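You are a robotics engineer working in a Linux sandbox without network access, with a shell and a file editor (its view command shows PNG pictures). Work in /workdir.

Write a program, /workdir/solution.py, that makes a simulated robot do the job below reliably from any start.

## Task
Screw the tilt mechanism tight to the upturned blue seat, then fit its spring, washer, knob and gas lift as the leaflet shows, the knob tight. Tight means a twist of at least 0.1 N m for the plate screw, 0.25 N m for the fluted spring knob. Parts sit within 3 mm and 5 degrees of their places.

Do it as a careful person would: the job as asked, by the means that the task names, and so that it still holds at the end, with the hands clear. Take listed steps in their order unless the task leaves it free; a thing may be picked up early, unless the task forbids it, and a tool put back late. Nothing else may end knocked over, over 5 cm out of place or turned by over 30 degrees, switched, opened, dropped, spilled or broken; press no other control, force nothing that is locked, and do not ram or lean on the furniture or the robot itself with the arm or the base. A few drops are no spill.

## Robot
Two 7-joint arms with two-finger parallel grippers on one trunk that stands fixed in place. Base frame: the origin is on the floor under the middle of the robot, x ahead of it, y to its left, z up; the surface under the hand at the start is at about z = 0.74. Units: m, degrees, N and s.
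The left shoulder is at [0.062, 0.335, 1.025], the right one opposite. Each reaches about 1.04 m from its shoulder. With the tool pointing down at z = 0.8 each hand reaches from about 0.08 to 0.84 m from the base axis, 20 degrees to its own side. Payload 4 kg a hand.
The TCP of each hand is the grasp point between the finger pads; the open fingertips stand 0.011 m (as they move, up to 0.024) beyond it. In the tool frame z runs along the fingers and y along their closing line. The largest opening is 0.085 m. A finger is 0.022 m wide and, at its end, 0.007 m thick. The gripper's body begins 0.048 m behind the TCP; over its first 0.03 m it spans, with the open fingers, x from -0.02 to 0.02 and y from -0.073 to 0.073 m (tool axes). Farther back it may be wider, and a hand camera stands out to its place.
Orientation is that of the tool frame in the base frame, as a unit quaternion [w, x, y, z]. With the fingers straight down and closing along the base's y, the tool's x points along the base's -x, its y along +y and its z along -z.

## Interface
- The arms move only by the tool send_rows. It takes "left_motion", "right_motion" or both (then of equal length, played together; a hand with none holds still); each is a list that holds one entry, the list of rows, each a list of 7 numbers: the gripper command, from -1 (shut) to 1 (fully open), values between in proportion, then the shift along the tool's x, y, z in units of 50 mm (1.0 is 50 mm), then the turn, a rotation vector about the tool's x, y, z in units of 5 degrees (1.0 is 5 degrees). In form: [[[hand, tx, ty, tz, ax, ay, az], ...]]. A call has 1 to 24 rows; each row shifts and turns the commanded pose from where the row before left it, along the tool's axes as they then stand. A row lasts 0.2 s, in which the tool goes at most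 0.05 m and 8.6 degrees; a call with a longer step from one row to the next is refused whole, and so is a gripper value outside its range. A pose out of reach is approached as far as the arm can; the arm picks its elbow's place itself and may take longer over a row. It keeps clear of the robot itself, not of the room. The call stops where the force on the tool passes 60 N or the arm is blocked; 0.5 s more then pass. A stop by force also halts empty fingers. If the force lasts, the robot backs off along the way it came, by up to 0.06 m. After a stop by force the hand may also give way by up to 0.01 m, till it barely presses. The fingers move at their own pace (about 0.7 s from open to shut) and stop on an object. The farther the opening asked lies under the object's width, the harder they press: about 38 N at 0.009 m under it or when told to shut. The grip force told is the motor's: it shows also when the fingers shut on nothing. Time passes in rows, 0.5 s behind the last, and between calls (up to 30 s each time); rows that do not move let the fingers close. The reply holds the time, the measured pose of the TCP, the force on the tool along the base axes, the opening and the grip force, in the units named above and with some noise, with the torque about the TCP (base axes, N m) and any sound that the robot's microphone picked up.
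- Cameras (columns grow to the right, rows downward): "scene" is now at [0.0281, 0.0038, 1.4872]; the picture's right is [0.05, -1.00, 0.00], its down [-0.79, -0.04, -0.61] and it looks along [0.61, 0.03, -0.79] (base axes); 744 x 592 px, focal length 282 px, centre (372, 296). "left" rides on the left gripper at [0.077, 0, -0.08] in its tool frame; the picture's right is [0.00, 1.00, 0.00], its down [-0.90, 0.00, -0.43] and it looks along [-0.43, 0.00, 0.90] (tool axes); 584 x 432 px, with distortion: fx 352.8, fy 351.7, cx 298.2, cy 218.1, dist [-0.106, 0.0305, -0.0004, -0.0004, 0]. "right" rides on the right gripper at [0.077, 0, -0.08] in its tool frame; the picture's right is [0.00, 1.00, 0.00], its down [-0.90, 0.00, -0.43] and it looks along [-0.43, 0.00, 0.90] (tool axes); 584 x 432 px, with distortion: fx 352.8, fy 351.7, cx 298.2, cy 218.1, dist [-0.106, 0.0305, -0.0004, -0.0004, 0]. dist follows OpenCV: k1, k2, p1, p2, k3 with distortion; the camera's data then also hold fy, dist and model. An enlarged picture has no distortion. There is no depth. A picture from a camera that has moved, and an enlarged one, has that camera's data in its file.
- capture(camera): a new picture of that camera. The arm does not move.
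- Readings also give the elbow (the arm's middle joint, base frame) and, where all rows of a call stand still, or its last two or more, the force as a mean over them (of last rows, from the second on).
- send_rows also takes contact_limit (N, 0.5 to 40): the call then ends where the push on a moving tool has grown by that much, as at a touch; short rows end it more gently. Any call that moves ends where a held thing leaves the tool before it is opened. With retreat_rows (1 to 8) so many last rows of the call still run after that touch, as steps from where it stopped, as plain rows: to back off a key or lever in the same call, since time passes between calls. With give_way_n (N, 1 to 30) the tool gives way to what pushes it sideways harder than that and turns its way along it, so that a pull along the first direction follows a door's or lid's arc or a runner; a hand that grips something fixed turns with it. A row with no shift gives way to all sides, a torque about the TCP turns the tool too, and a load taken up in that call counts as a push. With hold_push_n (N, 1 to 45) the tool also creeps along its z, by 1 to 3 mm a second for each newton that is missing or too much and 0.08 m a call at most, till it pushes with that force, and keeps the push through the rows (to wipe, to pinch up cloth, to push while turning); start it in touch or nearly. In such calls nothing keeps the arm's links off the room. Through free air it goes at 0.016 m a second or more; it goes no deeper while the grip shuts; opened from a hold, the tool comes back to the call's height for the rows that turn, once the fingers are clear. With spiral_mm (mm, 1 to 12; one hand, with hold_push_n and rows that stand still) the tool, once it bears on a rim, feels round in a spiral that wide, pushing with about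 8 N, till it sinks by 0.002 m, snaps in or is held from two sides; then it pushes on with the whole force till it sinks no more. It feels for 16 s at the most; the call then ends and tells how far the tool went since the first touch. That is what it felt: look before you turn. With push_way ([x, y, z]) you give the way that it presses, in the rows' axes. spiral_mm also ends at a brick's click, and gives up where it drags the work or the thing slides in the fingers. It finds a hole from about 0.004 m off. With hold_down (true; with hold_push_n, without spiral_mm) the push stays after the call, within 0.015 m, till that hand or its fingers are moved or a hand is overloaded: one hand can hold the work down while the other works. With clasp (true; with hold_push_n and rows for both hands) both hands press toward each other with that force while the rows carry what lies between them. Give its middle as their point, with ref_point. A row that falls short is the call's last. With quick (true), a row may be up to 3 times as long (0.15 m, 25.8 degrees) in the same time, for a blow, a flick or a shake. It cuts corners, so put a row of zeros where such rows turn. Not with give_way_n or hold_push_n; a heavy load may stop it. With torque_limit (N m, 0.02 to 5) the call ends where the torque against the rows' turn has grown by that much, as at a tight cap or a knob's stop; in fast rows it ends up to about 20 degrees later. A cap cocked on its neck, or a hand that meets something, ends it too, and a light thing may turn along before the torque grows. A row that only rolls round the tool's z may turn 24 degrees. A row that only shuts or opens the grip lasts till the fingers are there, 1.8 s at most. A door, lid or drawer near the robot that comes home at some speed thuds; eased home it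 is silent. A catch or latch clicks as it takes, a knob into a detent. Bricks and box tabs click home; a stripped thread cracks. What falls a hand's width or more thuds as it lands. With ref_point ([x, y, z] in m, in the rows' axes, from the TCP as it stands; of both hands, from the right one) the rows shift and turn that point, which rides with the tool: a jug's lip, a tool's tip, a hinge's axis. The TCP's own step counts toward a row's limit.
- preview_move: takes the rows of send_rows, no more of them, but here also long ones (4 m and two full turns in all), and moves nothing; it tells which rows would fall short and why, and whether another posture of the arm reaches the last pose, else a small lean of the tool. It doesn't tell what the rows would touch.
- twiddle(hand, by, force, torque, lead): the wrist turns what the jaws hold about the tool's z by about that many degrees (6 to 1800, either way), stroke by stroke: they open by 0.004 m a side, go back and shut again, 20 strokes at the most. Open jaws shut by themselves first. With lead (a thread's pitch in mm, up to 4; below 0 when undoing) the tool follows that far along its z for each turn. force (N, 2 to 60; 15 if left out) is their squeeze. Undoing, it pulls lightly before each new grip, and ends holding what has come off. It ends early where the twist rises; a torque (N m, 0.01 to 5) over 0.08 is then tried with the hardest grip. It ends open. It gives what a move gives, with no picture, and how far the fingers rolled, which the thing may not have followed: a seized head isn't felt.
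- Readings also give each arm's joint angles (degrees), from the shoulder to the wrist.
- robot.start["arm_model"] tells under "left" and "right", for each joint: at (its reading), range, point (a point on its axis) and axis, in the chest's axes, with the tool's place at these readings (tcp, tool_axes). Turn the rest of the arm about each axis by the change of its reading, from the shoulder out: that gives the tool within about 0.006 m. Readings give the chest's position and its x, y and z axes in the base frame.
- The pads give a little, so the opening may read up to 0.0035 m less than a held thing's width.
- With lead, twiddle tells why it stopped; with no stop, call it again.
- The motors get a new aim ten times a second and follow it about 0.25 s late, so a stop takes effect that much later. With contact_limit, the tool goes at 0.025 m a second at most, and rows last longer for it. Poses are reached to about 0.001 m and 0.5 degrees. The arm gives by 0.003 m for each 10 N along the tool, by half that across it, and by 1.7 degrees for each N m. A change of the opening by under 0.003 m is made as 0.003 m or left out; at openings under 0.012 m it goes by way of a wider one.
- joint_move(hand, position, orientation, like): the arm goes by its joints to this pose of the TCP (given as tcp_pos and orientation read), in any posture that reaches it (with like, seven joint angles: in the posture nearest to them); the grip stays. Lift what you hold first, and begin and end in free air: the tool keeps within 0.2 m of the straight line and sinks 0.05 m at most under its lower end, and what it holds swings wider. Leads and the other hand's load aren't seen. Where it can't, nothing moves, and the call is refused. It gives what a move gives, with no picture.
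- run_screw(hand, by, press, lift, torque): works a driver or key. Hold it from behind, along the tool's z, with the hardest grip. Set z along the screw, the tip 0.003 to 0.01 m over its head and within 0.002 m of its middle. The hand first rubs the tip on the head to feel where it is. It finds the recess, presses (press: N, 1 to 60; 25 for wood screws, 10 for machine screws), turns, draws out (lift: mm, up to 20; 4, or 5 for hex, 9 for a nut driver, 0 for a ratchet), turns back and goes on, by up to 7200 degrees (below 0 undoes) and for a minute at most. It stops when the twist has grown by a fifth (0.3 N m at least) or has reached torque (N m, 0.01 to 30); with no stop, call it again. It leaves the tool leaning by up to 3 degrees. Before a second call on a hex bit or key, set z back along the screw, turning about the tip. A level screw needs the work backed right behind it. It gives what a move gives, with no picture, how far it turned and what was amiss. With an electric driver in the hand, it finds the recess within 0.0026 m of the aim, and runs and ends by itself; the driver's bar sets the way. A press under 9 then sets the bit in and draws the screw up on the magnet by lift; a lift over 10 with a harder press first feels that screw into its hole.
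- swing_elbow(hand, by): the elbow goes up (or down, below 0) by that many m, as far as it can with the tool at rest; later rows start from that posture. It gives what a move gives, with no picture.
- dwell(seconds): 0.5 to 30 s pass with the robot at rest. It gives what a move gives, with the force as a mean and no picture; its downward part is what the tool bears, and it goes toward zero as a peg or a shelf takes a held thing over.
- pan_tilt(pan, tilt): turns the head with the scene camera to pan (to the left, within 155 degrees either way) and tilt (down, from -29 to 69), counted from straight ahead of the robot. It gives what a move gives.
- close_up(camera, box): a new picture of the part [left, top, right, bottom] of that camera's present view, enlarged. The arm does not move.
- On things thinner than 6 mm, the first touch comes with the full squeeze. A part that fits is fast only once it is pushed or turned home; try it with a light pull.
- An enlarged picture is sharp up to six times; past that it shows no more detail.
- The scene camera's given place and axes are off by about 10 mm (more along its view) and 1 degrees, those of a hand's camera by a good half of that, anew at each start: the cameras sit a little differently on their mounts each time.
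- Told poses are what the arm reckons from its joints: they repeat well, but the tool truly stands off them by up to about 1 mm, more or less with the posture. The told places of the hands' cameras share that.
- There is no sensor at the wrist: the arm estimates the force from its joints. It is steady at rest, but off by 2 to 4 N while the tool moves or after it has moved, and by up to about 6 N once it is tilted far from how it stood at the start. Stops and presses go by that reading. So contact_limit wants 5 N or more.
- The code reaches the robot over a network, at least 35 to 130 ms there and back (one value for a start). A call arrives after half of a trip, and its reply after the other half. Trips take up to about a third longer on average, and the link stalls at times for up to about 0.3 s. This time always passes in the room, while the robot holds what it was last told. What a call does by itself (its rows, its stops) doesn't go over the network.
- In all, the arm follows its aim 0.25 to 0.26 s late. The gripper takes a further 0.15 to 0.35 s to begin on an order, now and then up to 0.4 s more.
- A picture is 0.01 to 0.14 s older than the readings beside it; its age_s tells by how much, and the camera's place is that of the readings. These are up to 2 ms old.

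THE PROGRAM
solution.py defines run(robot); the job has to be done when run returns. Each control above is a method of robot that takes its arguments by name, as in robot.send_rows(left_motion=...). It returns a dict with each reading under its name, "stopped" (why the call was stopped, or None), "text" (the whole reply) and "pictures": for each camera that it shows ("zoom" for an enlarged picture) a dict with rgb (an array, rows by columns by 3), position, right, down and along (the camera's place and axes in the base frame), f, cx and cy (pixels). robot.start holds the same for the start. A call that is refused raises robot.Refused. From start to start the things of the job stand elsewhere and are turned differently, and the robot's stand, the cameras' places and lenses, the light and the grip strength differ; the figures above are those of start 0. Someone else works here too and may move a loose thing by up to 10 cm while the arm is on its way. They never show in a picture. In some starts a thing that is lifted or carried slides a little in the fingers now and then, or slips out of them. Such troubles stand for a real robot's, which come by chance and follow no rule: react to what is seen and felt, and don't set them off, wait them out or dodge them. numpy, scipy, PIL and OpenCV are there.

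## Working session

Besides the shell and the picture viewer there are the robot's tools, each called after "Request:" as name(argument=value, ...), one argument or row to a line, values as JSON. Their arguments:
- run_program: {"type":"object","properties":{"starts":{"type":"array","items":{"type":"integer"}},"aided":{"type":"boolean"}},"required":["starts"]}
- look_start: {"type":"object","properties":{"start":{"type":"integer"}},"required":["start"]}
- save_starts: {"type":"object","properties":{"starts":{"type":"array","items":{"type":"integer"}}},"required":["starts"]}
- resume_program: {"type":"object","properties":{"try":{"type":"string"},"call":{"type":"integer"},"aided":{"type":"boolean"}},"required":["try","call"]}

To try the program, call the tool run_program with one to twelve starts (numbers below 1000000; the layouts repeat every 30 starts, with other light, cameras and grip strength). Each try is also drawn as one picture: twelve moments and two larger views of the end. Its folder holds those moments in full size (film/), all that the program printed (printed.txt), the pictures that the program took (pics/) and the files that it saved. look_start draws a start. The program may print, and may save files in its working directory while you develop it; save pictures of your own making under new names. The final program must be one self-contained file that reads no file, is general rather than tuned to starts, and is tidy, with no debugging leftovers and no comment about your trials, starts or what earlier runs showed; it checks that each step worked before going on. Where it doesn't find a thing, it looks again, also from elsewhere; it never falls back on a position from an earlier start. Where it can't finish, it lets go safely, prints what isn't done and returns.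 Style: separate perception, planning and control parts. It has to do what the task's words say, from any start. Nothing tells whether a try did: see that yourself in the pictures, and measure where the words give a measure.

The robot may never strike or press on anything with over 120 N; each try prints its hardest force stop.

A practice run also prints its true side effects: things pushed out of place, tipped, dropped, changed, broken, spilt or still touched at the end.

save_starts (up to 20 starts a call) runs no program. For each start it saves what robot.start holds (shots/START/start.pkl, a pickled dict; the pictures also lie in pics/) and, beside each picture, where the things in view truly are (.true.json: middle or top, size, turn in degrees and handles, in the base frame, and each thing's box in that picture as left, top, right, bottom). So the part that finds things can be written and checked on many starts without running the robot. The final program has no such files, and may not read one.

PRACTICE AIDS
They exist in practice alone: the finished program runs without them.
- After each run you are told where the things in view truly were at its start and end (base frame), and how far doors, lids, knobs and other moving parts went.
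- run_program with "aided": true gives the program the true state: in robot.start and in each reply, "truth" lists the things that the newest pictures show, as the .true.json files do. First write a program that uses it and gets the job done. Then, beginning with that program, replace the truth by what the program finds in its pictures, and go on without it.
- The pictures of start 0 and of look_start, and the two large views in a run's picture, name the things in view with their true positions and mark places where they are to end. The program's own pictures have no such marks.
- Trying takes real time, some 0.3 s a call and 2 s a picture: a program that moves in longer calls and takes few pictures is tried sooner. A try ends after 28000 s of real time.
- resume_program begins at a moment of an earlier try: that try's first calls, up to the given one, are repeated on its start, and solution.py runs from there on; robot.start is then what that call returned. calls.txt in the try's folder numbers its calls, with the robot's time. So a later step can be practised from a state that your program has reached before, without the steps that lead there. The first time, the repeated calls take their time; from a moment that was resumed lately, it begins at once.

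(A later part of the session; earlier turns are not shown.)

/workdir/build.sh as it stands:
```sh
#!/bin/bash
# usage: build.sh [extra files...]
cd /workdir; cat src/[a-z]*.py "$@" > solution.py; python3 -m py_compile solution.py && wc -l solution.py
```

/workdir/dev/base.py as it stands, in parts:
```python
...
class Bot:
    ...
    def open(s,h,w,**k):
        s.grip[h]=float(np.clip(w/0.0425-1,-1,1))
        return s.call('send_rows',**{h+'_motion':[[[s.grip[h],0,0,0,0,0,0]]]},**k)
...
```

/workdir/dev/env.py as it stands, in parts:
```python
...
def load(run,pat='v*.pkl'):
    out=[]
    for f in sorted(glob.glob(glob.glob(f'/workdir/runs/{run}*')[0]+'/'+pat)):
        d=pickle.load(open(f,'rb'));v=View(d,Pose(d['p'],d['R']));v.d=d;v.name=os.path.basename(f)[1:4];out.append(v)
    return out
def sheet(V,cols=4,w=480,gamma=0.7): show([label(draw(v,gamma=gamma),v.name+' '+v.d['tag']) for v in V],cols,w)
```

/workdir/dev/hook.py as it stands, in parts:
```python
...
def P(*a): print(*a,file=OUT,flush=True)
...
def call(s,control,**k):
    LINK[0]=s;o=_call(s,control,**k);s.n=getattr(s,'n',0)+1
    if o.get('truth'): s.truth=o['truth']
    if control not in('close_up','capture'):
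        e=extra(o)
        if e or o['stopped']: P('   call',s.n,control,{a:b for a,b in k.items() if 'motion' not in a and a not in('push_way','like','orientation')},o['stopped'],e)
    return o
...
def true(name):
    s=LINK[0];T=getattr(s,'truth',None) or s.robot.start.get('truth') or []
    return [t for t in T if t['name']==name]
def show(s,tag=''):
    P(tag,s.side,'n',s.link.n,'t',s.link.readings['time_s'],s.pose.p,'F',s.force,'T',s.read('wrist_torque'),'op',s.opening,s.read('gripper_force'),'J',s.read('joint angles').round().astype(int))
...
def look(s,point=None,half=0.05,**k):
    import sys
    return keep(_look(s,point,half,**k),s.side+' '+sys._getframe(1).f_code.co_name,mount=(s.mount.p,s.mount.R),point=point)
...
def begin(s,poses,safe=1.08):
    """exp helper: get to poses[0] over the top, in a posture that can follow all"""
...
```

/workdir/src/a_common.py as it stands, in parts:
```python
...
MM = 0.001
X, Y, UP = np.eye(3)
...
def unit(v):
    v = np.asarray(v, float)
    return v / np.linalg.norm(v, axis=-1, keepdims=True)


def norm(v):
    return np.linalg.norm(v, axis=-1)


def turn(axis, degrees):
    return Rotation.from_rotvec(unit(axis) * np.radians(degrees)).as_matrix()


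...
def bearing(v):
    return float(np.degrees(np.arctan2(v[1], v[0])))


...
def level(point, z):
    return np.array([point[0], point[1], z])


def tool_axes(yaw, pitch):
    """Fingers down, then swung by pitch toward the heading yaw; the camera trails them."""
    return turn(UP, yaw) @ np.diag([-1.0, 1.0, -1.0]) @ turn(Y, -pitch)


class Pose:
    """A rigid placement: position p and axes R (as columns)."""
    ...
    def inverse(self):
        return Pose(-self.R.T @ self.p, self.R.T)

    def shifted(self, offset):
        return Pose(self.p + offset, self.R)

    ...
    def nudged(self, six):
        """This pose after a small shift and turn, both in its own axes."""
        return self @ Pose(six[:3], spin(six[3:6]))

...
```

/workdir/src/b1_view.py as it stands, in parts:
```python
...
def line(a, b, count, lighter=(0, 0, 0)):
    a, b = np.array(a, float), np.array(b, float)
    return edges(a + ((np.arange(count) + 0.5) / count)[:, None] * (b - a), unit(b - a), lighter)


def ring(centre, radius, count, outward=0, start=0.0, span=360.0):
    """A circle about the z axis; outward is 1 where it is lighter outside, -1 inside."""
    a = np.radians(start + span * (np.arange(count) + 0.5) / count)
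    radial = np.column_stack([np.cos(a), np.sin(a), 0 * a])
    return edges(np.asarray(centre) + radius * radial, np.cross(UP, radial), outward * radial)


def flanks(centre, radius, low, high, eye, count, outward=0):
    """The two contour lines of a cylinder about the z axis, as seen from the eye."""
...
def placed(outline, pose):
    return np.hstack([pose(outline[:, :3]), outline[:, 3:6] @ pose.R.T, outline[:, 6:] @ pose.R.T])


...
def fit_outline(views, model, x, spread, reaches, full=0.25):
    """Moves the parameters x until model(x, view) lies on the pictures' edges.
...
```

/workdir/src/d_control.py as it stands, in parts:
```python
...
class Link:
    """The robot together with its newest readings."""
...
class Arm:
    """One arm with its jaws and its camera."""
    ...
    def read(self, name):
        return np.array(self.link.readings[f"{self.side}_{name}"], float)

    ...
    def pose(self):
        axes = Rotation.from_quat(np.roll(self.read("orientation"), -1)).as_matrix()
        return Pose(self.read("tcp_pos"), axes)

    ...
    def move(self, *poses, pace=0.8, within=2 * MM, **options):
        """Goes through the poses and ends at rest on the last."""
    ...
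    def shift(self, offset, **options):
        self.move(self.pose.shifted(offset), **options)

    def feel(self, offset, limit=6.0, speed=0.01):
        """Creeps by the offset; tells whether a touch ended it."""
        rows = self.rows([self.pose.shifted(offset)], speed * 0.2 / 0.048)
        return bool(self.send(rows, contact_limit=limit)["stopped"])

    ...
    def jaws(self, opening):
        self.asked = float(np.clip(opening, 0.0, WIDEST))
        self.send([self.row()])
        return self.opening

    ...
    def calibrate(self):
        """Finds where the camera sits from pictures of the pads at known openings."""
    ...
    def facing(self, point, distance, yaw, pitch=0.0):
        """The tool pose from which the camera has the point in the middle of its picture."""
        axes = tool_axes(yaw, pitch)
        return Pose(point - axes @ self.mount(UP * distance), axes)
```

View /workdir/pics/s.png

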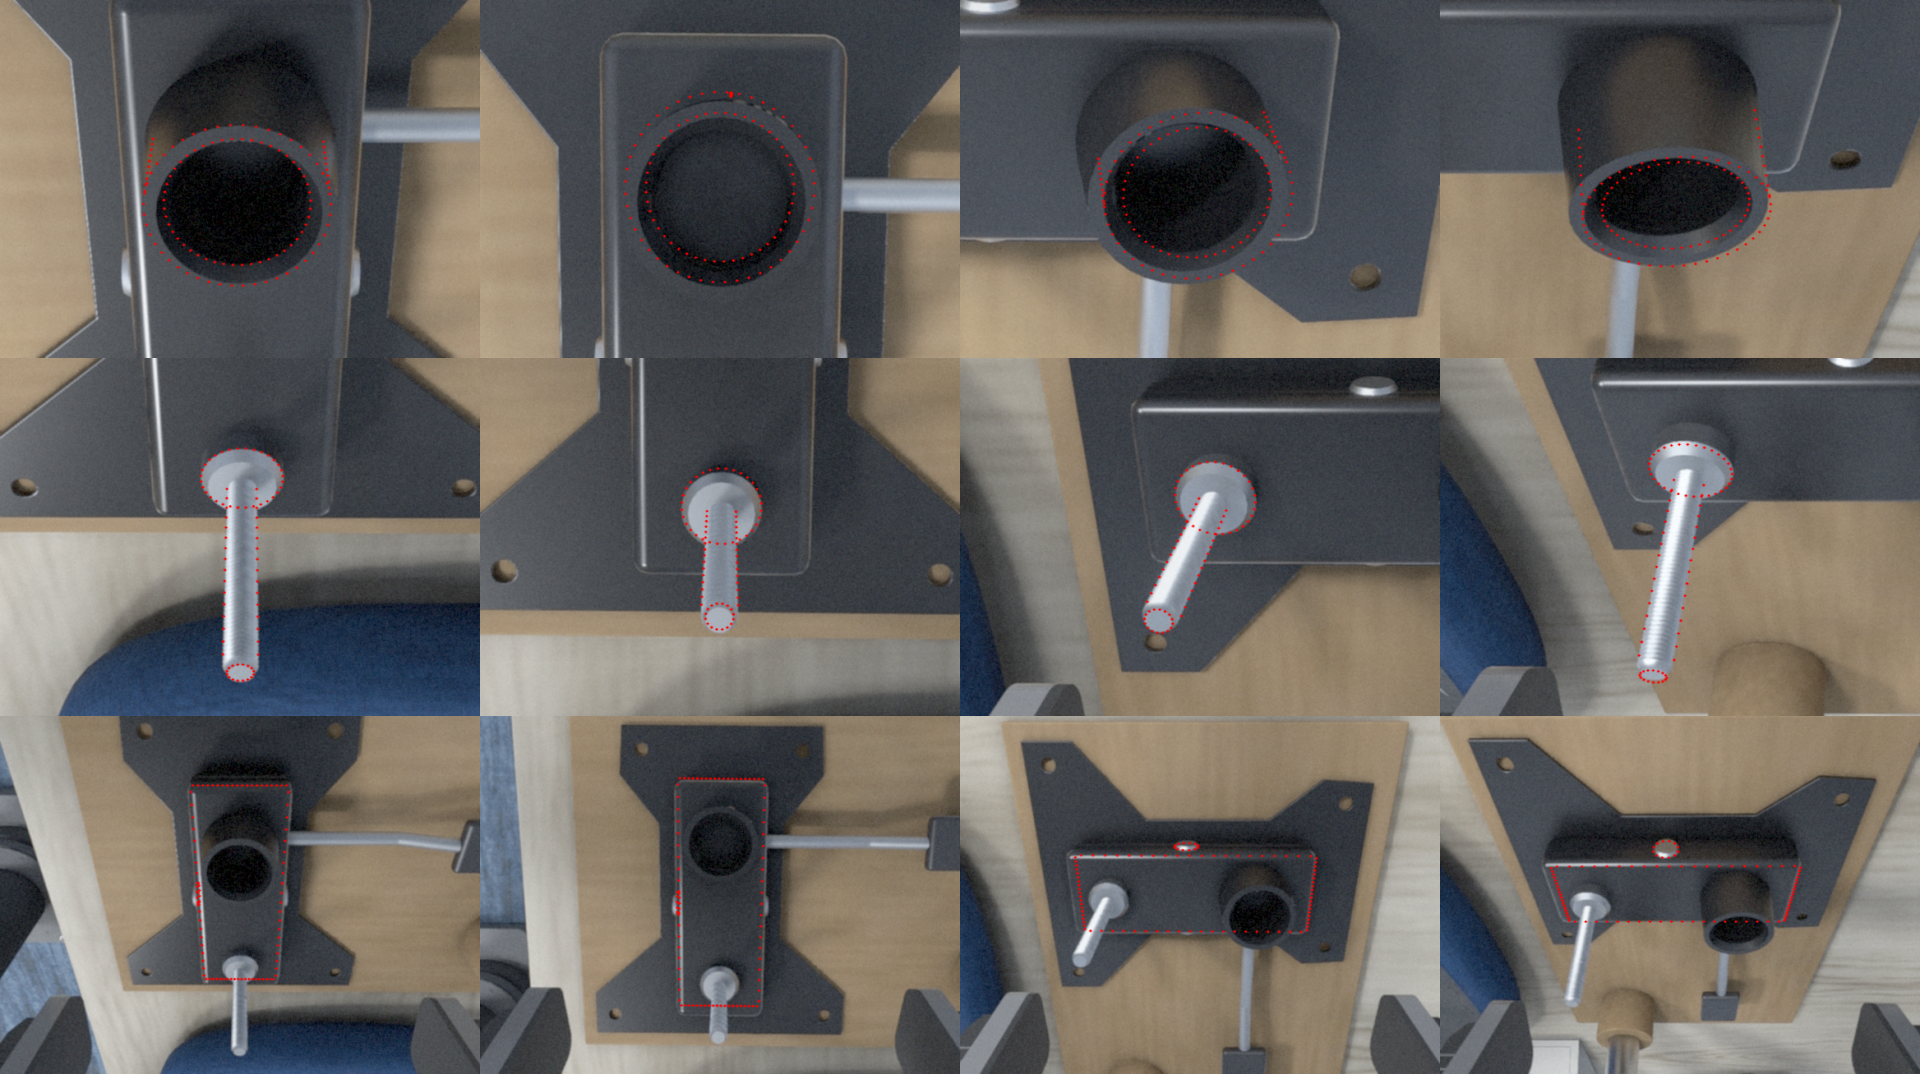

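```bash
cd /workdir; cat > src/b3_models.py <<'EOF'


# ---- The parts' shapes. Each outline function takes the eye's place in the part's frame. ----

SEAT_HEIGHT, BOARD_HEIGHT, PLATE = 0.055, 0.009, 0.003
HOLES = np.array([[50, 87.5, 0], [-50, 87.5, 0], [-72, -87.5, 0], [72, -87.5, 0]]) * MM
PLATE_HALF = np.array([[61.5, 101.7], [63.5, 72.5], [39.5, 42.2], [39.5, -32.5],
                       [84.6, -72.2], [84.6, -101.7]]) * MM
SOCKET, SOCKET_RADIUS = np.array([0, 34.5, 59]) * MM, 0.0182
STUD_TOP, STUD_RADIUS = np.array([0, -52.5, 98]) * MM, 0.004
HOUSING_TOP = 0.029


def polygon(corners, eye, height, step=0.005, outward=0):
    """The silhouette of a flat slab whose corners are listed clockwise from above."""
    parts = []
    for a, b in zip(corners, np.roll(corners, -1, 0)):
        normal = unit([a[1] - b[1], b[0] - a[0], 0])
        z = 0 if normal @ (eye - level(a, 0)) > 0 else height
        parts.append(line(level(a, z), level(b, z), int(norm(b - a) / step) + 1, outward * normal))
    return np.vstack(parts)


def hole_outline(eye, centre=np.zeros(3), count=10):
    """What is seen of a hole in the plate: the near half of its top, the far half of its foot."""
    near = bearing(eye - centre)
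    return np.vstack([ring(centre + PLATE * UP, 0.004, count, 0, near - 80, 160),
                      ring(centre, 0.004, count, 0, near + 100, 160)])


def stud_outline(eye):
    return np.vstack([flanks(STUD_TOP, STUD_RADIUS, 0.048, STUD_TOP[2] - 0.002, eye, 10),
                      ring(STUD_TOP, STUD_RADIUS - MM, 8, 0, bearing(eye - STUD_TOP) + 100, 160)])


def mechanism_outline(eye):
    corners = np.vstack([PLATE_HALF, PLATE_HALF[::-1] * [-1, 1]])
    return np.vstack([polygon(corners, eye, PLATE), stud_outline(eye)]
                     + [hole_outline(eye, hole) for hole in HOLES])


def bore_outline(centre=np.zeros(3), count=24):
    return ring(centre - 0.65 * MM * UP, 0.0034, count, 1)


def inserts_outline(eye):
    return np.vstack([part for hole in HOLES for part in (ring(hole, 0.0068, 24), bore_outline(hole))])


def fit_pose(views, outline, pose, spread, reaches, full=0.25):
    """Refines a part's pose; spread is in mm and degrees about its own axes, reaches in mm."""
    local = {view: outline(pose.inverse()(view.eye)) for view in views}
    spread = np.maximum(spread, 1e-3) * np.repeat([MM, np.radians(1)], 3)
    x, share = fit_outline(views, lambda x, view: placed(local[view], pose.nudged(x)),
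                           np.zeros(6), spread, np.array(reaches) * MM, full)
    return pose.nudged(x), share
EOF
cat > dev/e3.py <<'EOF'
def run(robot):
    link=Link(robot);LINK[0]=link;link.n=0
    L,R=[Arm(link,s,robot.start['arm_model'][s]) for s in('left','right')]
    seat=Pose(level(true('blue task seat')[0]['centre'],0.795))
    mech=Pose(level(np.array(true('small tilt mechanism')[0]['centre'])-[0.04,0,0],0.749))
    for A in(L,R): P(A.calibrate(),A.mount.p.tolist(),A.mount.R.tolist());A.jaws(0.085)
    R.begin([Pose([0.42,-0.42,1.1],tool_axes(0,0))])
    G=Pose([0,-0.012,0.028],tool_axes(-90,8))
    offs=[[0,0.02,0.13],[0,-0.05,0.11]]
    def survey(T,outline):
        V=[]
        for o in offs:
            L.move((T@G).shifted(o));V+=[L.look(T(h),0.035) for h in HOLES]
        T,q=fit_pose(V,outline,T,[3,3,2,.3,.3,1],[4,2,1,.6,.4]);P('fit',T.p,T.yaw,T.axis,q);return T
    L.begin([(seat@G).shifted(offs[0]),seat@G,(seat@G).shifted(offs[0]),(mech@G).shifted(offs[0]),mech@G])
    S=survey(seat,inserts_outline);M=survey(mech,mechanism_outline)
    S=Pose(S.p,turn(UP,S.yaw));M=Pose(M.p,turn(UP,M.yaw))
    L.jaws(0.075);L.move((M@G).shifted([0,0,0.06]));L.move(M@G,pace=0.4,within=0.4*MM);L.show('at');L.look()
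    L.jaws(0.03);L.show('grip');L.look()
    L.shift([0,0,0.02],pace=0.2);L.show('lift');v=L.look();P(true('small tilt mechanism'))
    L.shift([0,0,0.06],pace=0.4);L.move((S@G).shifted([0,0,0.03]),pace=0.5);L.show('over');L.look();P(true('small tilt mechanism'))
    L.move((S@G).shifted([0,0,0.004]),pace=0.3,within=0.3*MM);L.show('hover');L.look()
    P(L.feel([0,0,-0.008],7,0.004));L.show('down');L.look();P(true('small tilt mechanism'))
    L.jaws(0.075);L.shift([0,0,0.1]);L.jaws(0.085)
    for k in(0,2):
        c=S((HOLES[k]+HOLES[k+1])/2);L.move(Pose(c+[0,0,0.2]-G.R@L.mount.p+([0,0.03,0] if k==0 else[0,0.06,0]),G.R))
        for h in HOLES[k:k+2]: L.look(S(h),0.02)
    P(true('small tilt mechanism'));P('S',S.p.tolist(),S.yaw)
    L.move(Pose([0.5,0.42,1.05],tool_axes(-90,0)))
EOF
./build.sh dev/hook.py dev/e3.py
```

```text
719 solution.py
```

Request:
run_program(
  starts=[22],
  aided=true,
)

```text
start 22: the program crashed; ended at 56 s after 56 calls; force stops 0; side effects: mech board tipped; seat mech is still touched; picture: runs/012_start22/film.png
truly, at the start (base frame, m): blue task seat middle [0.648, 0.034, 0.767], turned -90.0 degrees; small tilt mechanism middle [0.608, 0.367, 0.798], turned -90.0 degrees; tilt spring middle [0.568, -0.231, 0.77], turned -90.0 degrees; spring washer middle [0.568, -0.351, 0.762], turned -90.0 degrees; short gas lift middle [0.753, 0.314, 0.871], turned -90.0 degrees; plate screw middle [0.503, -0.225, 0.761], turned -90.0 degrees; plate screw middle [0.542, -0.3, 0.753], turned 132.0 degrees; plate screw middle [0.647, -0.405, 0.744], turned 25.0 degrees; plate screw middle [0.503, -0.357, 0.761], turned -90.0 degrees; fluted spring knob middle [0.633, -0.291, 0.771], turned -90.0 degrees;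 electric cross screwdriver middle [0.756, -0.248, 0.899], turned -90.0 degrees; knob board middle [0.578, -0.291, 0.753], turned -90.0 degrees; cross screwdriver middle [0.757, -0.334, 0.841], turned -90.0 degrees; way bar (green end pushed in: it drives in; red: o middle [0.752, -0.248, 0.848], slid to 0.005 (shut -0.005, open 0.005); electric cross screwdriver shaft middle [0.757, -0.248, 0.795], turned to -0.1 degrees (shut 0.0, open 360.0); tool block middle [0.757, -0.291, 0.775], turned -90.0 degrees
truly, at the end (base frame, m): blue task seat middle [0.65, 0.023, 0.767], turned -92.0 degrees; small tilt mechanism middle [0.683, 0.044, 0.865], turned -87.0 degrees; tilt spring middle [0.568, -0.231, 0.77], turned -90.0 degrees; spring washer middle [0.568, -0.351, 0.762], turned -90.0 degrees; short gas lift middle [0.753, 0.116, 0.819], turned 178.0 degrees; plate screw middle [0.503, -0.225, 0.761], turned -90.0 degrees; plate screw middle [0.542, -0.3, 0.753], turned 132.0 degrees; plate screw middle [0.647, -0.405, 0.744], turned 25.0 degrees; plate screw middle [0.503, -0.357, 0.761], turned -90.0 degrees; fluted spring knob middle [0.633, -0.291, 0.771], turned -90.0 degrees; mechanism board middle [0.63, 0.219, 0.867], turned -14.0 degrees; way bar (green end pushed in: it drives in; red: o middle [0.752, -0.248, 0.848], slid to 0.005 (shut -0.005, open 0.005); electric cross screwdriver shaft middle [0.757, -0.248, 0.795], turned to -0.1 degrees (shut 0.0, open 360.0); seat leaflet middle [0.953, 0.035, 0.873], turned -90.0 degrees; electric cross screwdriver middle [0.756, -0.248, 0.899], turned -90.0 degrees; knob board middle [0.578, -0.291, 0.753], turned -90.0 degrees
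truly, parts that move: way bar (green end pushed in: it drives in; red: o slides from -5 (shut) to 5 (open) mm: 5 at the start, 5 to 5 on the way, 5 at the end; electric cross screwdriver shaft turns from 0 (shut) to 360 (open) degrees: -0.1 at the start, -0.1 to -0.1 on the way, -0.1 at the end
Traceback (most recent call last):
  File "solution.py", line 712, in run
    L.move((S@G).shifted([0,0,0.004]),pace=0.3,within=0.3*MM);L.show('hover');L.look()
    ~~~~~~^^^^^^^^^^^^^^^^^^^^^^^^^^^^^^^^^^^^^^^^^^^^^^^^^^^
  File "solution.py", line 588, in move
    raise Failure(f"the {self.side} arm fell short by {distance / MM:.0f} mm")
<run_path>.Failure: the left arm fell short by 11 mm
```

```bash
cd /workdir; cut -c1-260 runs/012_start22/out.txt;  python3 - <<'EOF'
exec(open('/workdir/dev/env.py').read())
V=load('012_start22');sheet([V[i] for i in (0,2,4,6,8,10,12,14,16,17,18,19)],4,480)
EOF
```

```text
True [0.08021208427944825, -0.0005873934305492822, -0.07313852452822611] [[-0.002432392198891321, -0.9036292657503373, -0.4283085728160217], [0.9999955776921521, -0.001465075754841584, -0.0025880782777706365], [0.0017111587682227237, -0.42831297392507167, 0.90
True [0.07688474014949422, -0.0021419249120217428, -0.07991317080365698] [[0.002210710160143923, -0.9021848133903463, -0.4313440335143331], [0.9999935436636164, 0.003216431761251117, -0.001602247736269369], [0.0028329122243729524, -0.431337706506806, 0.9021860
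jm [-83.4198] 3.3744772965222993 [  27.   57.   50.   11.  126. -113.   69.]
fit [0.6478 0.0321 0.7947] 0.08680084470739396 [-0.0014  0.0012  1.    ] 0.43945312499999994
fit [0.5682 0.3663 0.7497] 0.038205351767240804 [-0.0024 -0.0008  1.    ] 0.20793726235741444
at left n 45 t 43.6 [0.5682 0.3542 0.7771] F [-0.1 -1.8  2.8] T [0.29 0.04 0.13] op 0.0747 0.0 J [ 20  55  50  93 125 -62 140]
grip left n 47 t 45.6 [0.5681 0.3544 0.7769] F [-0.2 -0.9  1.6] T [ 0.19 -0.43  0.08] op 0.0579 39.0 J [ 20  55  50  93 125 -62 140]
lift left n 49 t 47.1 [0.5686 0.3536 0.7969] F [ 0.1 -0.1 -6.8] T [-0.02  0.16 -0.08] op 0.0579 38.4 J [ 21  53  50  92 127 -64 138]
[{'name': 'small tilt mechanism', 'centre': [0.609, 0.367, 0.818], 'size': [0.204, 0.25, 0.098], 'yaw': -90.0, 'tilt': 0, 'foot_top_z': [0.768, 0.868]}]
over left n 52 t 52.5 [0.6485 0.0196 0.8526] F [-2.1 -0.9 -4. ] T [ 0.12 -0.06  0.25] op 0.0588 39.1 J [ 44  62  53  55 127 -79  89]
[{'name': 'small tilt mechanism', 'centre': [0.685, 0.038, 0.875], 'size': [0.204, 0.25, 0.098], 'yaw': -84.0, 'tilt': 9, 'foot_top_z': [0.801, 0.948]}]
```

View /workdir/pics/s.png

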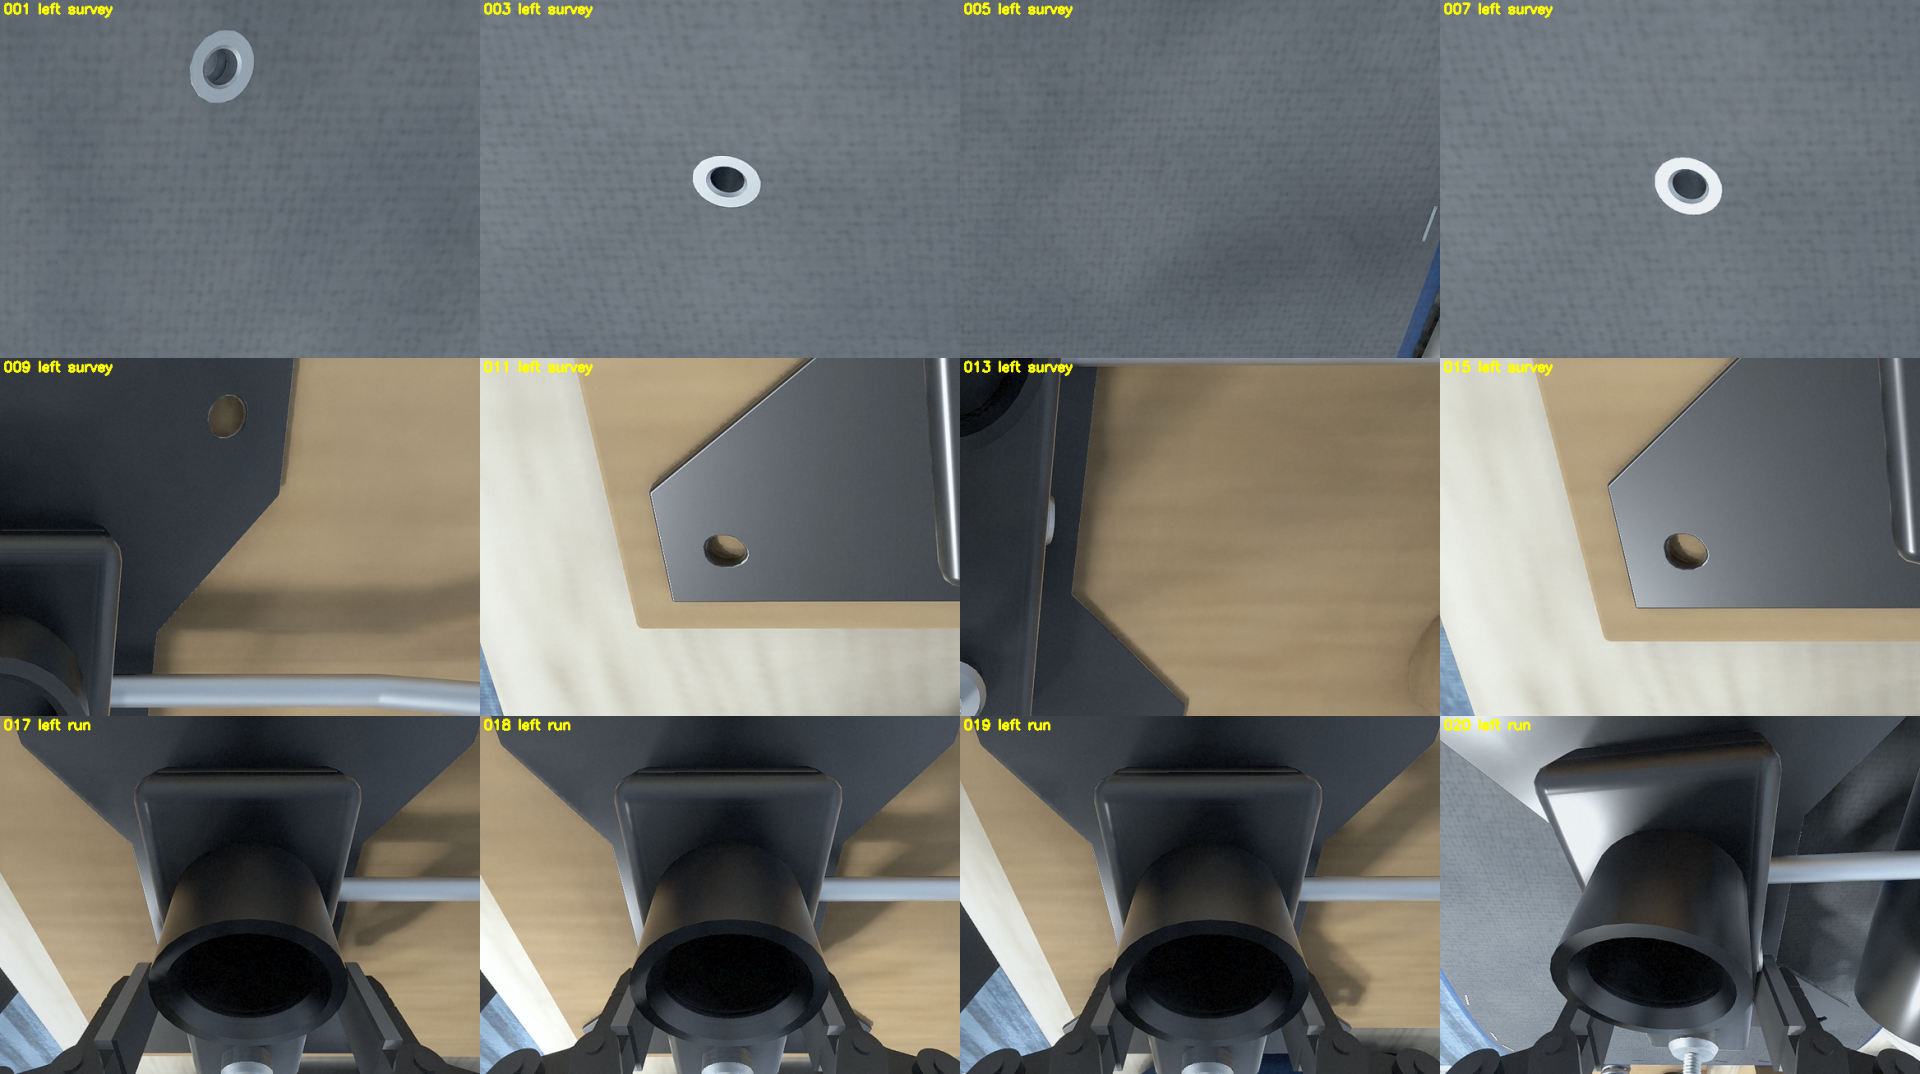

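```bash
cd /workdir; python3 - <<'EOF'
s=open('dev/e3.py').read()
s=s.replace("L.shift([0,0,0.06],pace=0.4);L.move((S@G).shifted([0,0,0.03]),pace=0.5)","L.shift([-0.025,0,0.05],pace=0.4);L.shift([0,S.p[1]-M.p[1]+0.05,0],pace=0.5);L.move((S@G).shifted([0,0,0.022]),pace=0.5)")
s=s.replace("offs=[[0,0.02,0.13],[0,-0.05,0.11]]","offs=[[0,0.04,0.12]]").replace("tool_axes(-90,8)","tool_axes(-90,12)")
open('dev/e3.py','w').write(s)
EOF
./build.sh dev/hook.py dev/e3.py
```

```text
719 solution.py
```

Request:
run_program(
  starts=[22],
  aided=true,
)

```text
start 22: the program ran to its end; ended at 66 s after 61 calls; force stops 0; side effects: none; picture: runs/013_start22/film.png
truly, at the start (base frame, m): blue task seat middle [0.648, 0.034, 0.767], turned -90.0 degrees; small tilt mechanism middle [0.608, 0.367, 0.798], turned -90.0 degrees; tilt spring middle [0.568, -0.231, 0.77], turned -90.0 degrees; spring washer middle [0.568, -0.351, 0.762], turned -90.0 degrees; short gas lift middle [0.753, 0.314, 0.871], turned -90.0 degrees; plate screw middle [0.503, -0.225, 0.761], turned -90.0 degrees; plate screw middle [0.542, -0.3, 0.753], turned 132.0 degrees; plate screw middle [0.647, -0.405, 0.744], turned 25.0 degrees; plate screw middle [0.503, -0.357, 0.761], turned -90.0 degrees; fluted spring knob middle [0.633, -0.291, 0.771], turned -90.0 degrees; electric cross screwdriver middle [0.756, -0.248, 0.899], turned -90.0 degrees; knob board middle [0.578, -0.291, 0.753], turned -90.0 degrees; cross screwdriver middle [0.757, -0.334, 0.841], turned -90.0 degrees; way bar (green end pushed in: it drives in; red: o middle [0.752, -0.248, 0.848], slid to 0.005 (shut -0.005, open 0.005); electric cross screwdriver shaft middle [0.757, -0.248, 0.795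], turned to -0.1 degrees (shut 0.0, open 360.0); tool block middle [0.757, -0.291, 0.775], turned -90.0 degrees
truly, at the end (base frame, m): blue task seat middle [0.648, 0.034, 0.767], turned -90.0 degrees; small tilt mechanism middle [0.688, 0.034, 0.844], turned -90.0 degrees; tilt spring middle [0.568, -0.231, 0.77], turned -90.0 degrees; spring washer middle [0.568, -0.351, 0.762], turned -90.0 degrees; short gas lift middle [0.753, 0.314, 0.871], turned -90.0 degrees; plate screw middle [0.503, -0.225, 0.761], turned -90.0 degrees; plate screw middle [0.542, -0.3, 0.753], turned 132.0 degrees; plate screw middle [0.647, -0.405, 0.744], turned 25.0 degrees; plate screw middle [0.503, -0.357, 0.761], turned -90.0 degrees; fluted spring knob middle [0.633, -0.291, 0.771], turned -90.0 degrees; mechanism board middle [0.638, 0.369, 0.764], turned -90.0 degrees; knob board middle [0.578, -0.291, 0.753], turned -90.0 degrees; cross screwdriver middle [0.757, -0.334, 0.841], turned -90.0 degrees; electric cross screwdriver middle [0.756, -0.248, 0.899], turned -90.0 degrees; way bar (green end pushed in: it drives in; red: o middle [0.752, -0.248, 0.848], slid to 0.005 (shut -0.005, open 0.005)
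truly, parts that move: way bar (green end pushed in: it drives in; red: o slides from -5 (shut) to 5 (open) mm: 5 at the start, 5 to 5 on the way, 5 at the end; electric cross screwdriver shaft turns from 0 (shut) to 360 (open) degrees: -0.1 at the start, -0.1 to -0.1 on the way, -0.1 at the end
```

```bash
cd /workdir; tail -n +3 runs/013_start22/out.txt | cut -c1-200; tail -3 runs/013_start22/calls.txt | cut -c1-200;  python3 - <<'EOF'
exec(open('/workdir/dev/env.py').read())
V=load('013_start22');sheet([V[i] for i in (9,11,12,13,14,15,16,17)],4,480)
EOF
```

```text
jm [-88.2291] 13.00685961245966 [  25.   50.   30.   26.  145. -104.   74.]
fit [0.6481 0.0318 0.7947] 0.05310868357231923 [-0.0006  0.0004  1.    ] 0.6119791666666666
fit [0.5683 0.3664 0.7486] 0.007729914303069308 [ 0.0002 -0.0017  1.    ] 0.33269961977186313
at left n 36 t 40.8 [0.5681 0.3545 0.777 ] F [ 1.  -0.8  1.8] T [0.11 0.23 0.15] op 0.0753 0.1 J [  6  48  26  92 140 -53 131]
grip left n 38 t 42.8 [0.5683 0.3547 0.777 ] F [ 2.3 -0.3  2.6] T [ 0.04  1.02 -0.02] op 0.0579 38.6 J [  6  48  26  92 140 -52 131]
lift left n 40 t 44.3 [0.5682 0.3542 0.7963] F [ 0.2 -0.1 -6.5] T [-0.21  0.1  -0.06] op 0.0579 39.0 J [  6  47  27  92 141 -55 129]
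[{'name': 'small tilt mechanism', 'centre': [0.608, 0.367, 0.817], 'size': [0.204, 0.25, 0.098], 'yaw': -90.0, 'tilt': 0, 'foot_top_z': [0.768, 0.867]}]
over left n 44 t 50.7 [0.6483 0.0205 0.8445] F [-0.1  0.5 -6.2] T [-0.22  0.11  0.08] op 0.0579 38.7 J [ 34  57  28  58 143 -69  85]
[{'name': 'small tilt mechanism', 'centre': [0.689, 0.036, 0.86], 'size': [0.204, 0.25, 0.098], 'yaw': -90.0, 'tilt': 4, 'foot_top_z': [0.802, 0.917]}]
hover left n 48 t 53.9 [0.6485 0.0201 0.8278] F [-3.2 -0.6  0.9] T [ 0.07 -0.27  0.19] op 0.0579 38.6 J [ 34  58  28  58 142 -67  86]
   call 50 send_rows {'contact_limit': 7} stopped in row 5 (left hand): the force on the tool changed by as much as was asked; the commanded pose now lies on the row's line, as far along as the tool g
True
down left n 50 t 55.6 [0.6477 0.0206 0.8274] F [-2.2 -0.2 -1.8] T [ 0.05 -0.13  0.24] op 0.0579 38.6 J [ 34  58  28  58 142 -68  86]
[{'name': 'small tilt mechanism', 'centre': [0.688, 0.034, 0.844], 'size': [0.204, 0.25, 0.098], 'yaw': -90.0, 'tilt': 0, 'foot_top_z': [0.795, 0.893]}]
[{'name': 'small tilt mechanism', 'centre': [0.688, 0.034, 0.844], 'size': [0.204, 0.25, 0.098], 'yaw': -90.0, 'tilt': 0, 'foot_top_z': [0.795, 0.893]}]
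S [0.6480569274317904, 0.03178061033492276, 0.7947485883367073] 0.053108683572319224
59 62.4 s close_up
60 62.5 s close_up
61 66.3 s send_rows
```

View /workdir/pics/s.png

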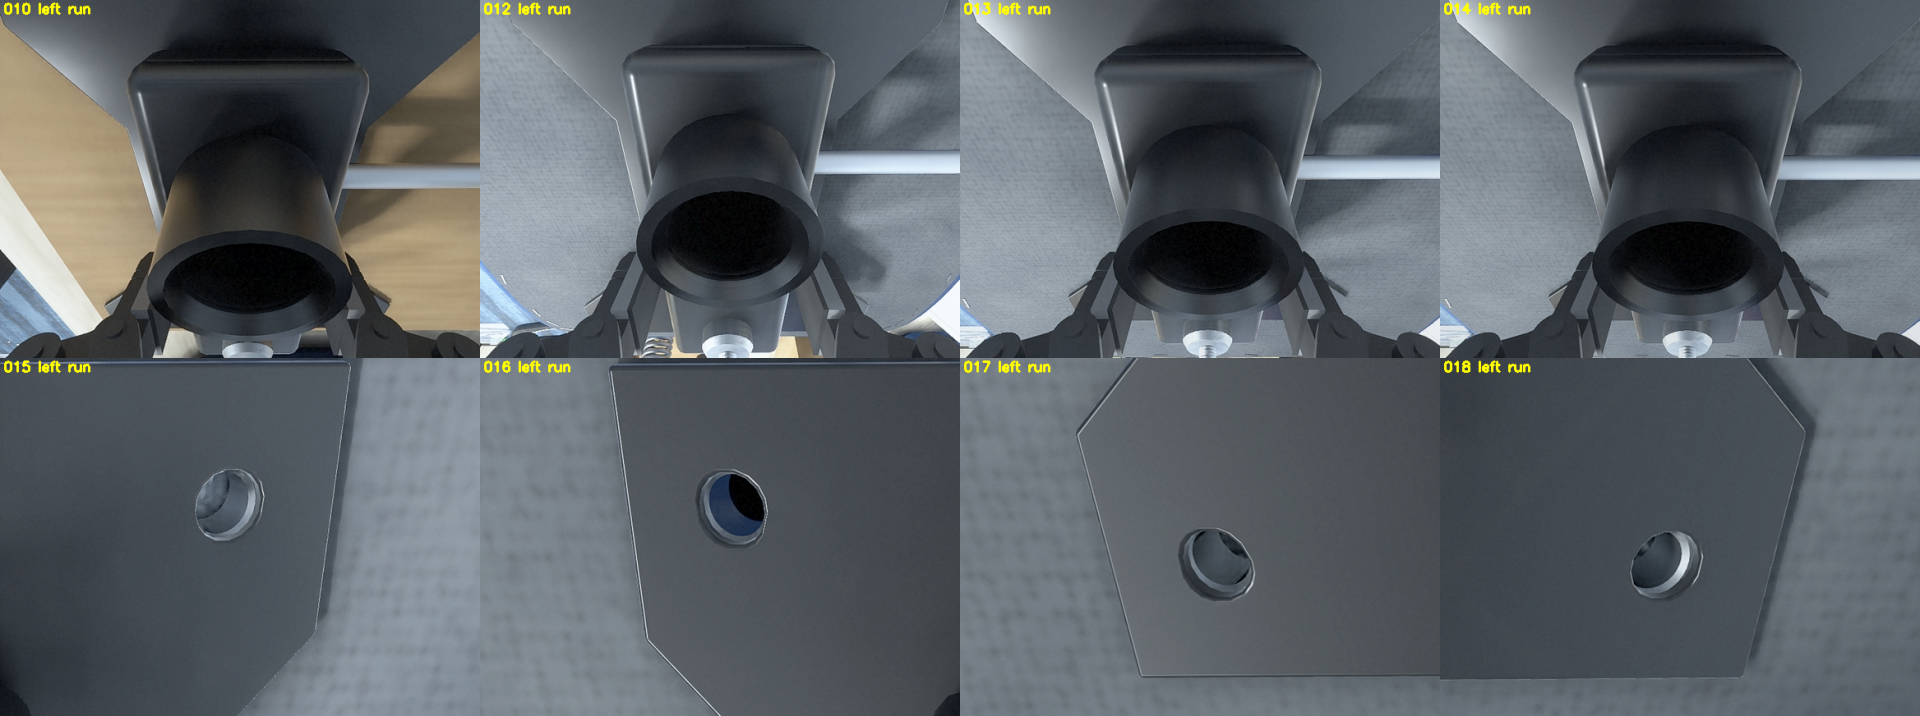

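```bash
cd /workdir; head -2 runs/013_start22/out.txt > /tmp/m.txt; python3 - <<'EOF'
import re,pickle,json
L=open('/tmp/m.txt').read().split('\n')
mk=lambda l:'Pose('+l[5:].replace('] [[','],[[')+')'
model=pickle.load(open('/workdir/shots/22/start.pkl','rb'))['arm_model']
open('/workdir/dev/s22.py','w').write(f'''
ARMMODEL={json.dumps(model)}
def setup(robot):
    link=Link(robot);LINK[0]=link;link.n=0
    L,R=[Arm(link,s,ARMMODEL[s]) for s in('left','right')]
    L.mount={mk(L[0])};R.mount={mk(L[1])}
    for A in(L,R):
        if A.read('gripper_force')>15: A.asked=0.0
    return link,L,R
''')
EOF
cat > dev/e4.py <<'EOF'
def find(R,c,outline,yaw,pitch,dist=0.15,spread=[3,3,2,0,0,0],half=0.02):
    V=[];a=R.facing(c,dist,yaw,pitch)
    for s in(1,-1):
        R.move(a.shifted(a.R[:,1]*0.03*s));V.append(R.look(c,half))
    T,q=fit_pose(V,outline,Pose(c),spread,[3,2,1,.6,.4]);P('find',T.p,q);return T.p
def run(robot):
    link,L,R=setup(robot)
    head=np.array([0.503,-0.225,0.773]);hole=np.array([0.648,0.034,0.795])+HOLES[2]
    A=tool_axes(180,-30);grip=np.array([0.007,0,0.0215])*[-1,1,1]
    R.begin([R.facing(hole,0.16,180,-30),R.facing(head,0.16,180,-30)])
    hole=find(R,hole,lambda e:np.vstack([hole_outline(e,count=16),ring([0,0,PLATE],0.004,16)]),180,-30)
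    head=find(R,head,lambda e:np.vstack([ring([0,0,-0.001],0.0055,32)]),180,-30)
    G=Pose(head-0.001*UP-A@grip,A);R.jaws(0.022)
    R.move(G.shifted(0.02*UP));R.move(G,pace=0.2,within=0.3*MM);R.show('at');R.look(head,0.025)
    R.jaws(0.0);R.show('grip');R.look(head,0.025);G=R.pose
    R.shift(0.03*UP,pace=0.2);R.shift(0.04*UP);R.look(head+0.06*UP,0.025);P(true('plate screw'))
    D=G.shifted(hole+0.024*UP-head)
    R.move(D.shifted(0.02*UP),pace=0.5);R.move(D.shifted(0.005*UP),pace=0.2,within=0.3*MM);R.show('hover');R.look(hole+0.01*UP,0.025)
    P(R.feel(-0.022*UP,6,0.004));R.show('in');P('depth',D.p-R.pose.p);R.look(hole+0.01*UP,0.025);P(true('plate screw'))
    R.jaws(0.02);R.shift(0.015*UP,pace=0.2);R.look(hole+0.01*UP,0.025);P(true('plate screw'))
    R.shift(0.03*UP);link.call('dwell',seconds=2);R.look(hole+0.01*UP,0.025);P(true('plate screw'))
EOF
./build.sh dev/hook.py dev/s22.py dev/e4.py
```

```text
720 solution.py
```

Request:
resume_program(
  try="013_start22",
  call=61,
  aided=true,
)

```text
start 22: the program crashed; ended at 66 s after 0 calls; force stops 0; side effects: none; picture: runs/014_start22/film.png
truly, at the start (base frame, m): blue task seat middle [0.648, 0.034, 0.767], turned -90.0 degrees; small tilt mechanism middle [0.608, 0.367, 0.798], turned -90.0 degrees; tilt spring middle [0.568, -0.231, 0.77], turned -90.0 degrees; spring washer middle [0.568, -0.351, 0.762], turned -90.0 degrees; short gas lift middle [0.753, 0.314, 0.871], turned -90.0 degrees; plate screw middle [0.503, -0.225, 0.761], turned -90.0 degrees; plate screw middle [0.542, -0.3, 0.753], turned 132.0 degrees; plate screw middle [0.647, -0.405, 0.744], turned 25.0 degrees; plate screw middle [0.503, -0.357, 0.761], turned -90.0 degrees; fluted spring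 knob middle [0.633, -0.291, 0.771], turned -90.0 degrees; electric cross screwdriver middle [0.756, -0.248, 0.899], turned -90.0 degrees; knob board middle [0.578, -0.291, 0.753], turned -90.0 degrees; cross screwdriver middle [0.757, -0.334, 0.841], turned -90.0 degrees; way bar (green end pushed in: it drives in; red: o middle [0.752, -0.248, 0.848], slid to 0.005 (shut -0.005, open 0.005); electric cross screwdriver shaft middle [0.757, -0.248, 0.795], turned to -0.1 degrees (shut 0.0, open 360.0); tool block middle [0.757, -0.291, 0.775], turned -90.0 degrees
truly, at the end (base frame, m): blue task seat middle [0.648, 0.034, 0.767], turned -90.0 degrees; small tilt mechanism middle [0.688, 0.034, 0.844], turned -90.0 degrees; tilt spring middle [0.568, -0.231, 0.77], turned -90.0 degrees; spring washer middle [0.568, -0.351, 0.762], turned -90.0 degrees; short gas lift middle [0.753, 0.314, 0.871], turned -90.0 degrees; plate screw middle [0.503, -0.225, 0.761], turned -90.0 degrees; plate screw middle [0.542, -0.3, 0.753], turned 132.0 degrees; plate screw middle [0.647, -0.405, 0.744], turned 25.0 degrees; plate screw middle [0.503, -0.357, 0.761], turned -90.0 degrees; fluted spring knob middle [0.633, -0.291, 0.771], turned -90.0 degrees; mechanism board middle [0.638, 0.369, 0.764], turned -90.0 degrees; knob board middle [0.578, -0.291, 0.753], turned -90.0 degrees; cross screwdriver middle [0.757, -0.334, 0.841], turned -90.0 degrees; electric cross screwdriver middle [0.756, -0.248, 0.899], turned -90.0 degrees; way bar (green end pushed in: it drives in; red: o middle [0.752, -0.248, 0.848], slid to 0.005 (shut -0.005, open 0.005)
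truly, parts that move: way bar (green end pushed in: it drives in; red: o slides from -5 (shut) to 5 (open) mm: 5 at the start, 5 to 5 on the way, 5 at the end; electric cross screwdriver shaft turns from 0 (shut) to 360 (open) degrees: -0.1 at the start, -0.1 to -0.1 on the way, -0.1 at the end
          ~~~~~~~~~~~~~~^^^^^^^^^^^^^^^
  File "<frozen runpy>", line 294, in run_path
  File "<frozen runpy>", line 98, in _run_module_code
  File "<frozen runpy>", line 88, in _run_code
  File "solution.py", line 692, in <module>
    ARMMODEL={"left": {"at": [14.3, 21.62, -25.42, 74.45, 9.13, 85.95, 141.23], "range": [[-175.0, 175.0], [-126.0, 126.0], [-175.0, 175.0], [2.0, 145.0], [-175.0, 175.0], [-117.0, 117.0], [-175.0, 175.0]], "point": [[0.06, 0.33, -0.1284], [0.0613, 0.3352, 0.0], [0.138, 0.3222, 0.1956], [0.2092, 0.2982, 0.3922], [0.3674, 0.1629, 0.3783], [0.4496, 0.0966, 0.3708], [0.4494, 0.0966, 0.2033]], "axis": [[0.0, 0.0, -1.0], [0.247, 0.969, 0.0], [0.357, -0.091, 0.9297], [0.6098, 0.7766, -0.1581], [0.7774, -0.625, -0.0714], [0.6266, 0.7794, 0.0001], [-0.0005, 0.0006, -1.0]], "slides": [false, false, false, false, false, false, false], "tcp": [0.4493, 0.0966, 0.0613], "tool_axes": [[-1.0, 0.0005, 0.0005], [0.0005, 1.0, 0.0006], [-0.0005, 0.0006, -1.0]]}, "right": {"at": [-43.4, 32.54, -83.41, 83.91, 32.35, 91.53, 142.14], "range": [[-175.0, 175.0], [-126.0, 126.0], [-175.0, 175.0], [2.0, 145.0], [-175.0, 175.0], [-117.0, 117.0], [-175.0, 175.0]], "point": [[0.06, -0.33, -0.1284], [0.0563, -0.3339, 0.0], [0.1341, -0.4163, 0.1774], [0.213, -0.4898, 0.3581], [0.3743, -0.358, 0.3674], [0.4579, -0.293, 0.3704], [0.458, -0.2928, 0.2029]], "axis": [[0.0, 0.0, 1.0], [0.6871, 0.7266, 0.0], [-0.3908, 0.3696, -0.843], [-0.5296, 0.6588, 0.5343], [-0.7901, -0.6123, -0.0281],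 [-0.6126, 0.7904, -0.0006], [-0.0015, -0.0003, 1.0]], "slides": [false, false, false, false, false, false, false], "tcp": [0.4582, -0.2928, 0.0609], "tool_axes": [[-1.0, 0.0015, -0.0015], [0.0015, 1.0, 0.0003], [0.0015, 0.0003, -1.0]]}}
                                                                                                                                                                                                                                                                                                                                                                                                                                                                                                                                                                                                       ^^^^^
NameError: name 'false' is not defined. Did you mean: 'False'?
```

```bash
cd /workdir; sed -i 's/false/False/g' dev/s22.py; python3 - <<'EOF'
exec(open('/workdir/dev/env.py').read())
for s in range(0,30,3):
    st=pickle.load(open(f'shots/{s}/start.pkl','rb'));print(s,st['right_joint angles'],st['arm_model']['right']['at'],st['arm_model']['right']['axis'][0],st['arm_model']['left']['axis'][0])
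st=pickle.load(open(f'shots/22/start.pkl','rb'));print(st['right_joint angles'])
print(load('013_start22')[0].d['readings']['right_joint angles'])
EOF
./build.sh dev/hook.py dev/s22.py dev/e4.py
```

```text
0 [26.7, 22.2, 64.3, 84.6, -20.0, 85.6, -142.5] [26.7, 22.18, 64.35, 84.58, -19.99, 85.56, -142.52] [0.0, 0.0, 1.0] [0.0, 0.0, -1.0]
3 [-38.2, 20.5, -81.1, 78.7, 20.6, 97.5, 140.5] [-38.21, 20.51, -81.11, 78.67, 20.62, 97.46, 140.53] [0.0, 0.0, 1.0] [0.0, 0.0, -1.0]
6 [-4.5, 15.9, -39.0, 79.5, 10.0, 88.0, 146.4] [-4.53, 15.94, -38.96, 79.51, 10.0, 88.02, 146.35] [0.0, 0.0, 1.0] [0.0, 0.0, -1.0]
9 [-6.0, 18.3, -43.0, 83.6, 12.5, 83.0, 142.9] [-5.98, 18.34, -42.97, 83.56, 12.45, 82.99, 142.92] [0.0, 0.0, 1.0] [0.0, 0.0, -1.0]
12 [-36.3, 21.6, -78.6, 84.8, 21.2, 90.7, 138.8] [-36.3, 21.63, -78.62, 84.75, 21.18, 90.68, 138.82] [0.0, 0.0, 1.0] [0.0, 0.0, -1.0]
15 [-5.6, 17.2, -42.8, 75.2, 11.6, 92.0, 144.5] [-5.6, 17.15, -42.78, 75.23, 11.58, 91.97, 144.53] [0.0, 0.0, 1.0] [0.0, 0.0, -1.0]
18 [-18.4, 8.4, -41.3, 84.0, 5.6, 89.6, 157.3] [-18.37, 8.42, -41.35, 84.04, 5.55, 89.59, 157.3] [0.0, 0.0, 1.0] [0.0, 0.0, -1.0]
21 [-17.1, 9.7, -41.6, 84.8, 6.1, 87.8, 155.5] [-17.1, 9.74, -41.62, 84.78, 6.14, 87.83, 155.46] [0.0, 0.0, 1.0] [0.0, 0.0, -1.0]
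24 [-7.7, 15.9, -40.4, 87.6, 10.4, 80.3, 146.6] [-7.69, 15.93, -40.4, 87.55, 10.39, 80.34, 146.63] [0.0, 0.0, 1.0] [0.0, 0.0, -1.0]
27 [115.3, -35.9, 78.1, 94.9, 35.1, 92.9, 142.2] [115.25, -35.95, 78.12, 94.86, 35.15, 92.92, 142.16] [0.0, 0.0, 1.0] [0.0, 0.0, -1.0]
[-43.4, 32.5, -83.4, 83.9, 32.3, 91.5, 142.1]
[-68.3, 33.2, -93.0, 86.4, 33.3, 94.6, 157.6]
720 solution.py
```

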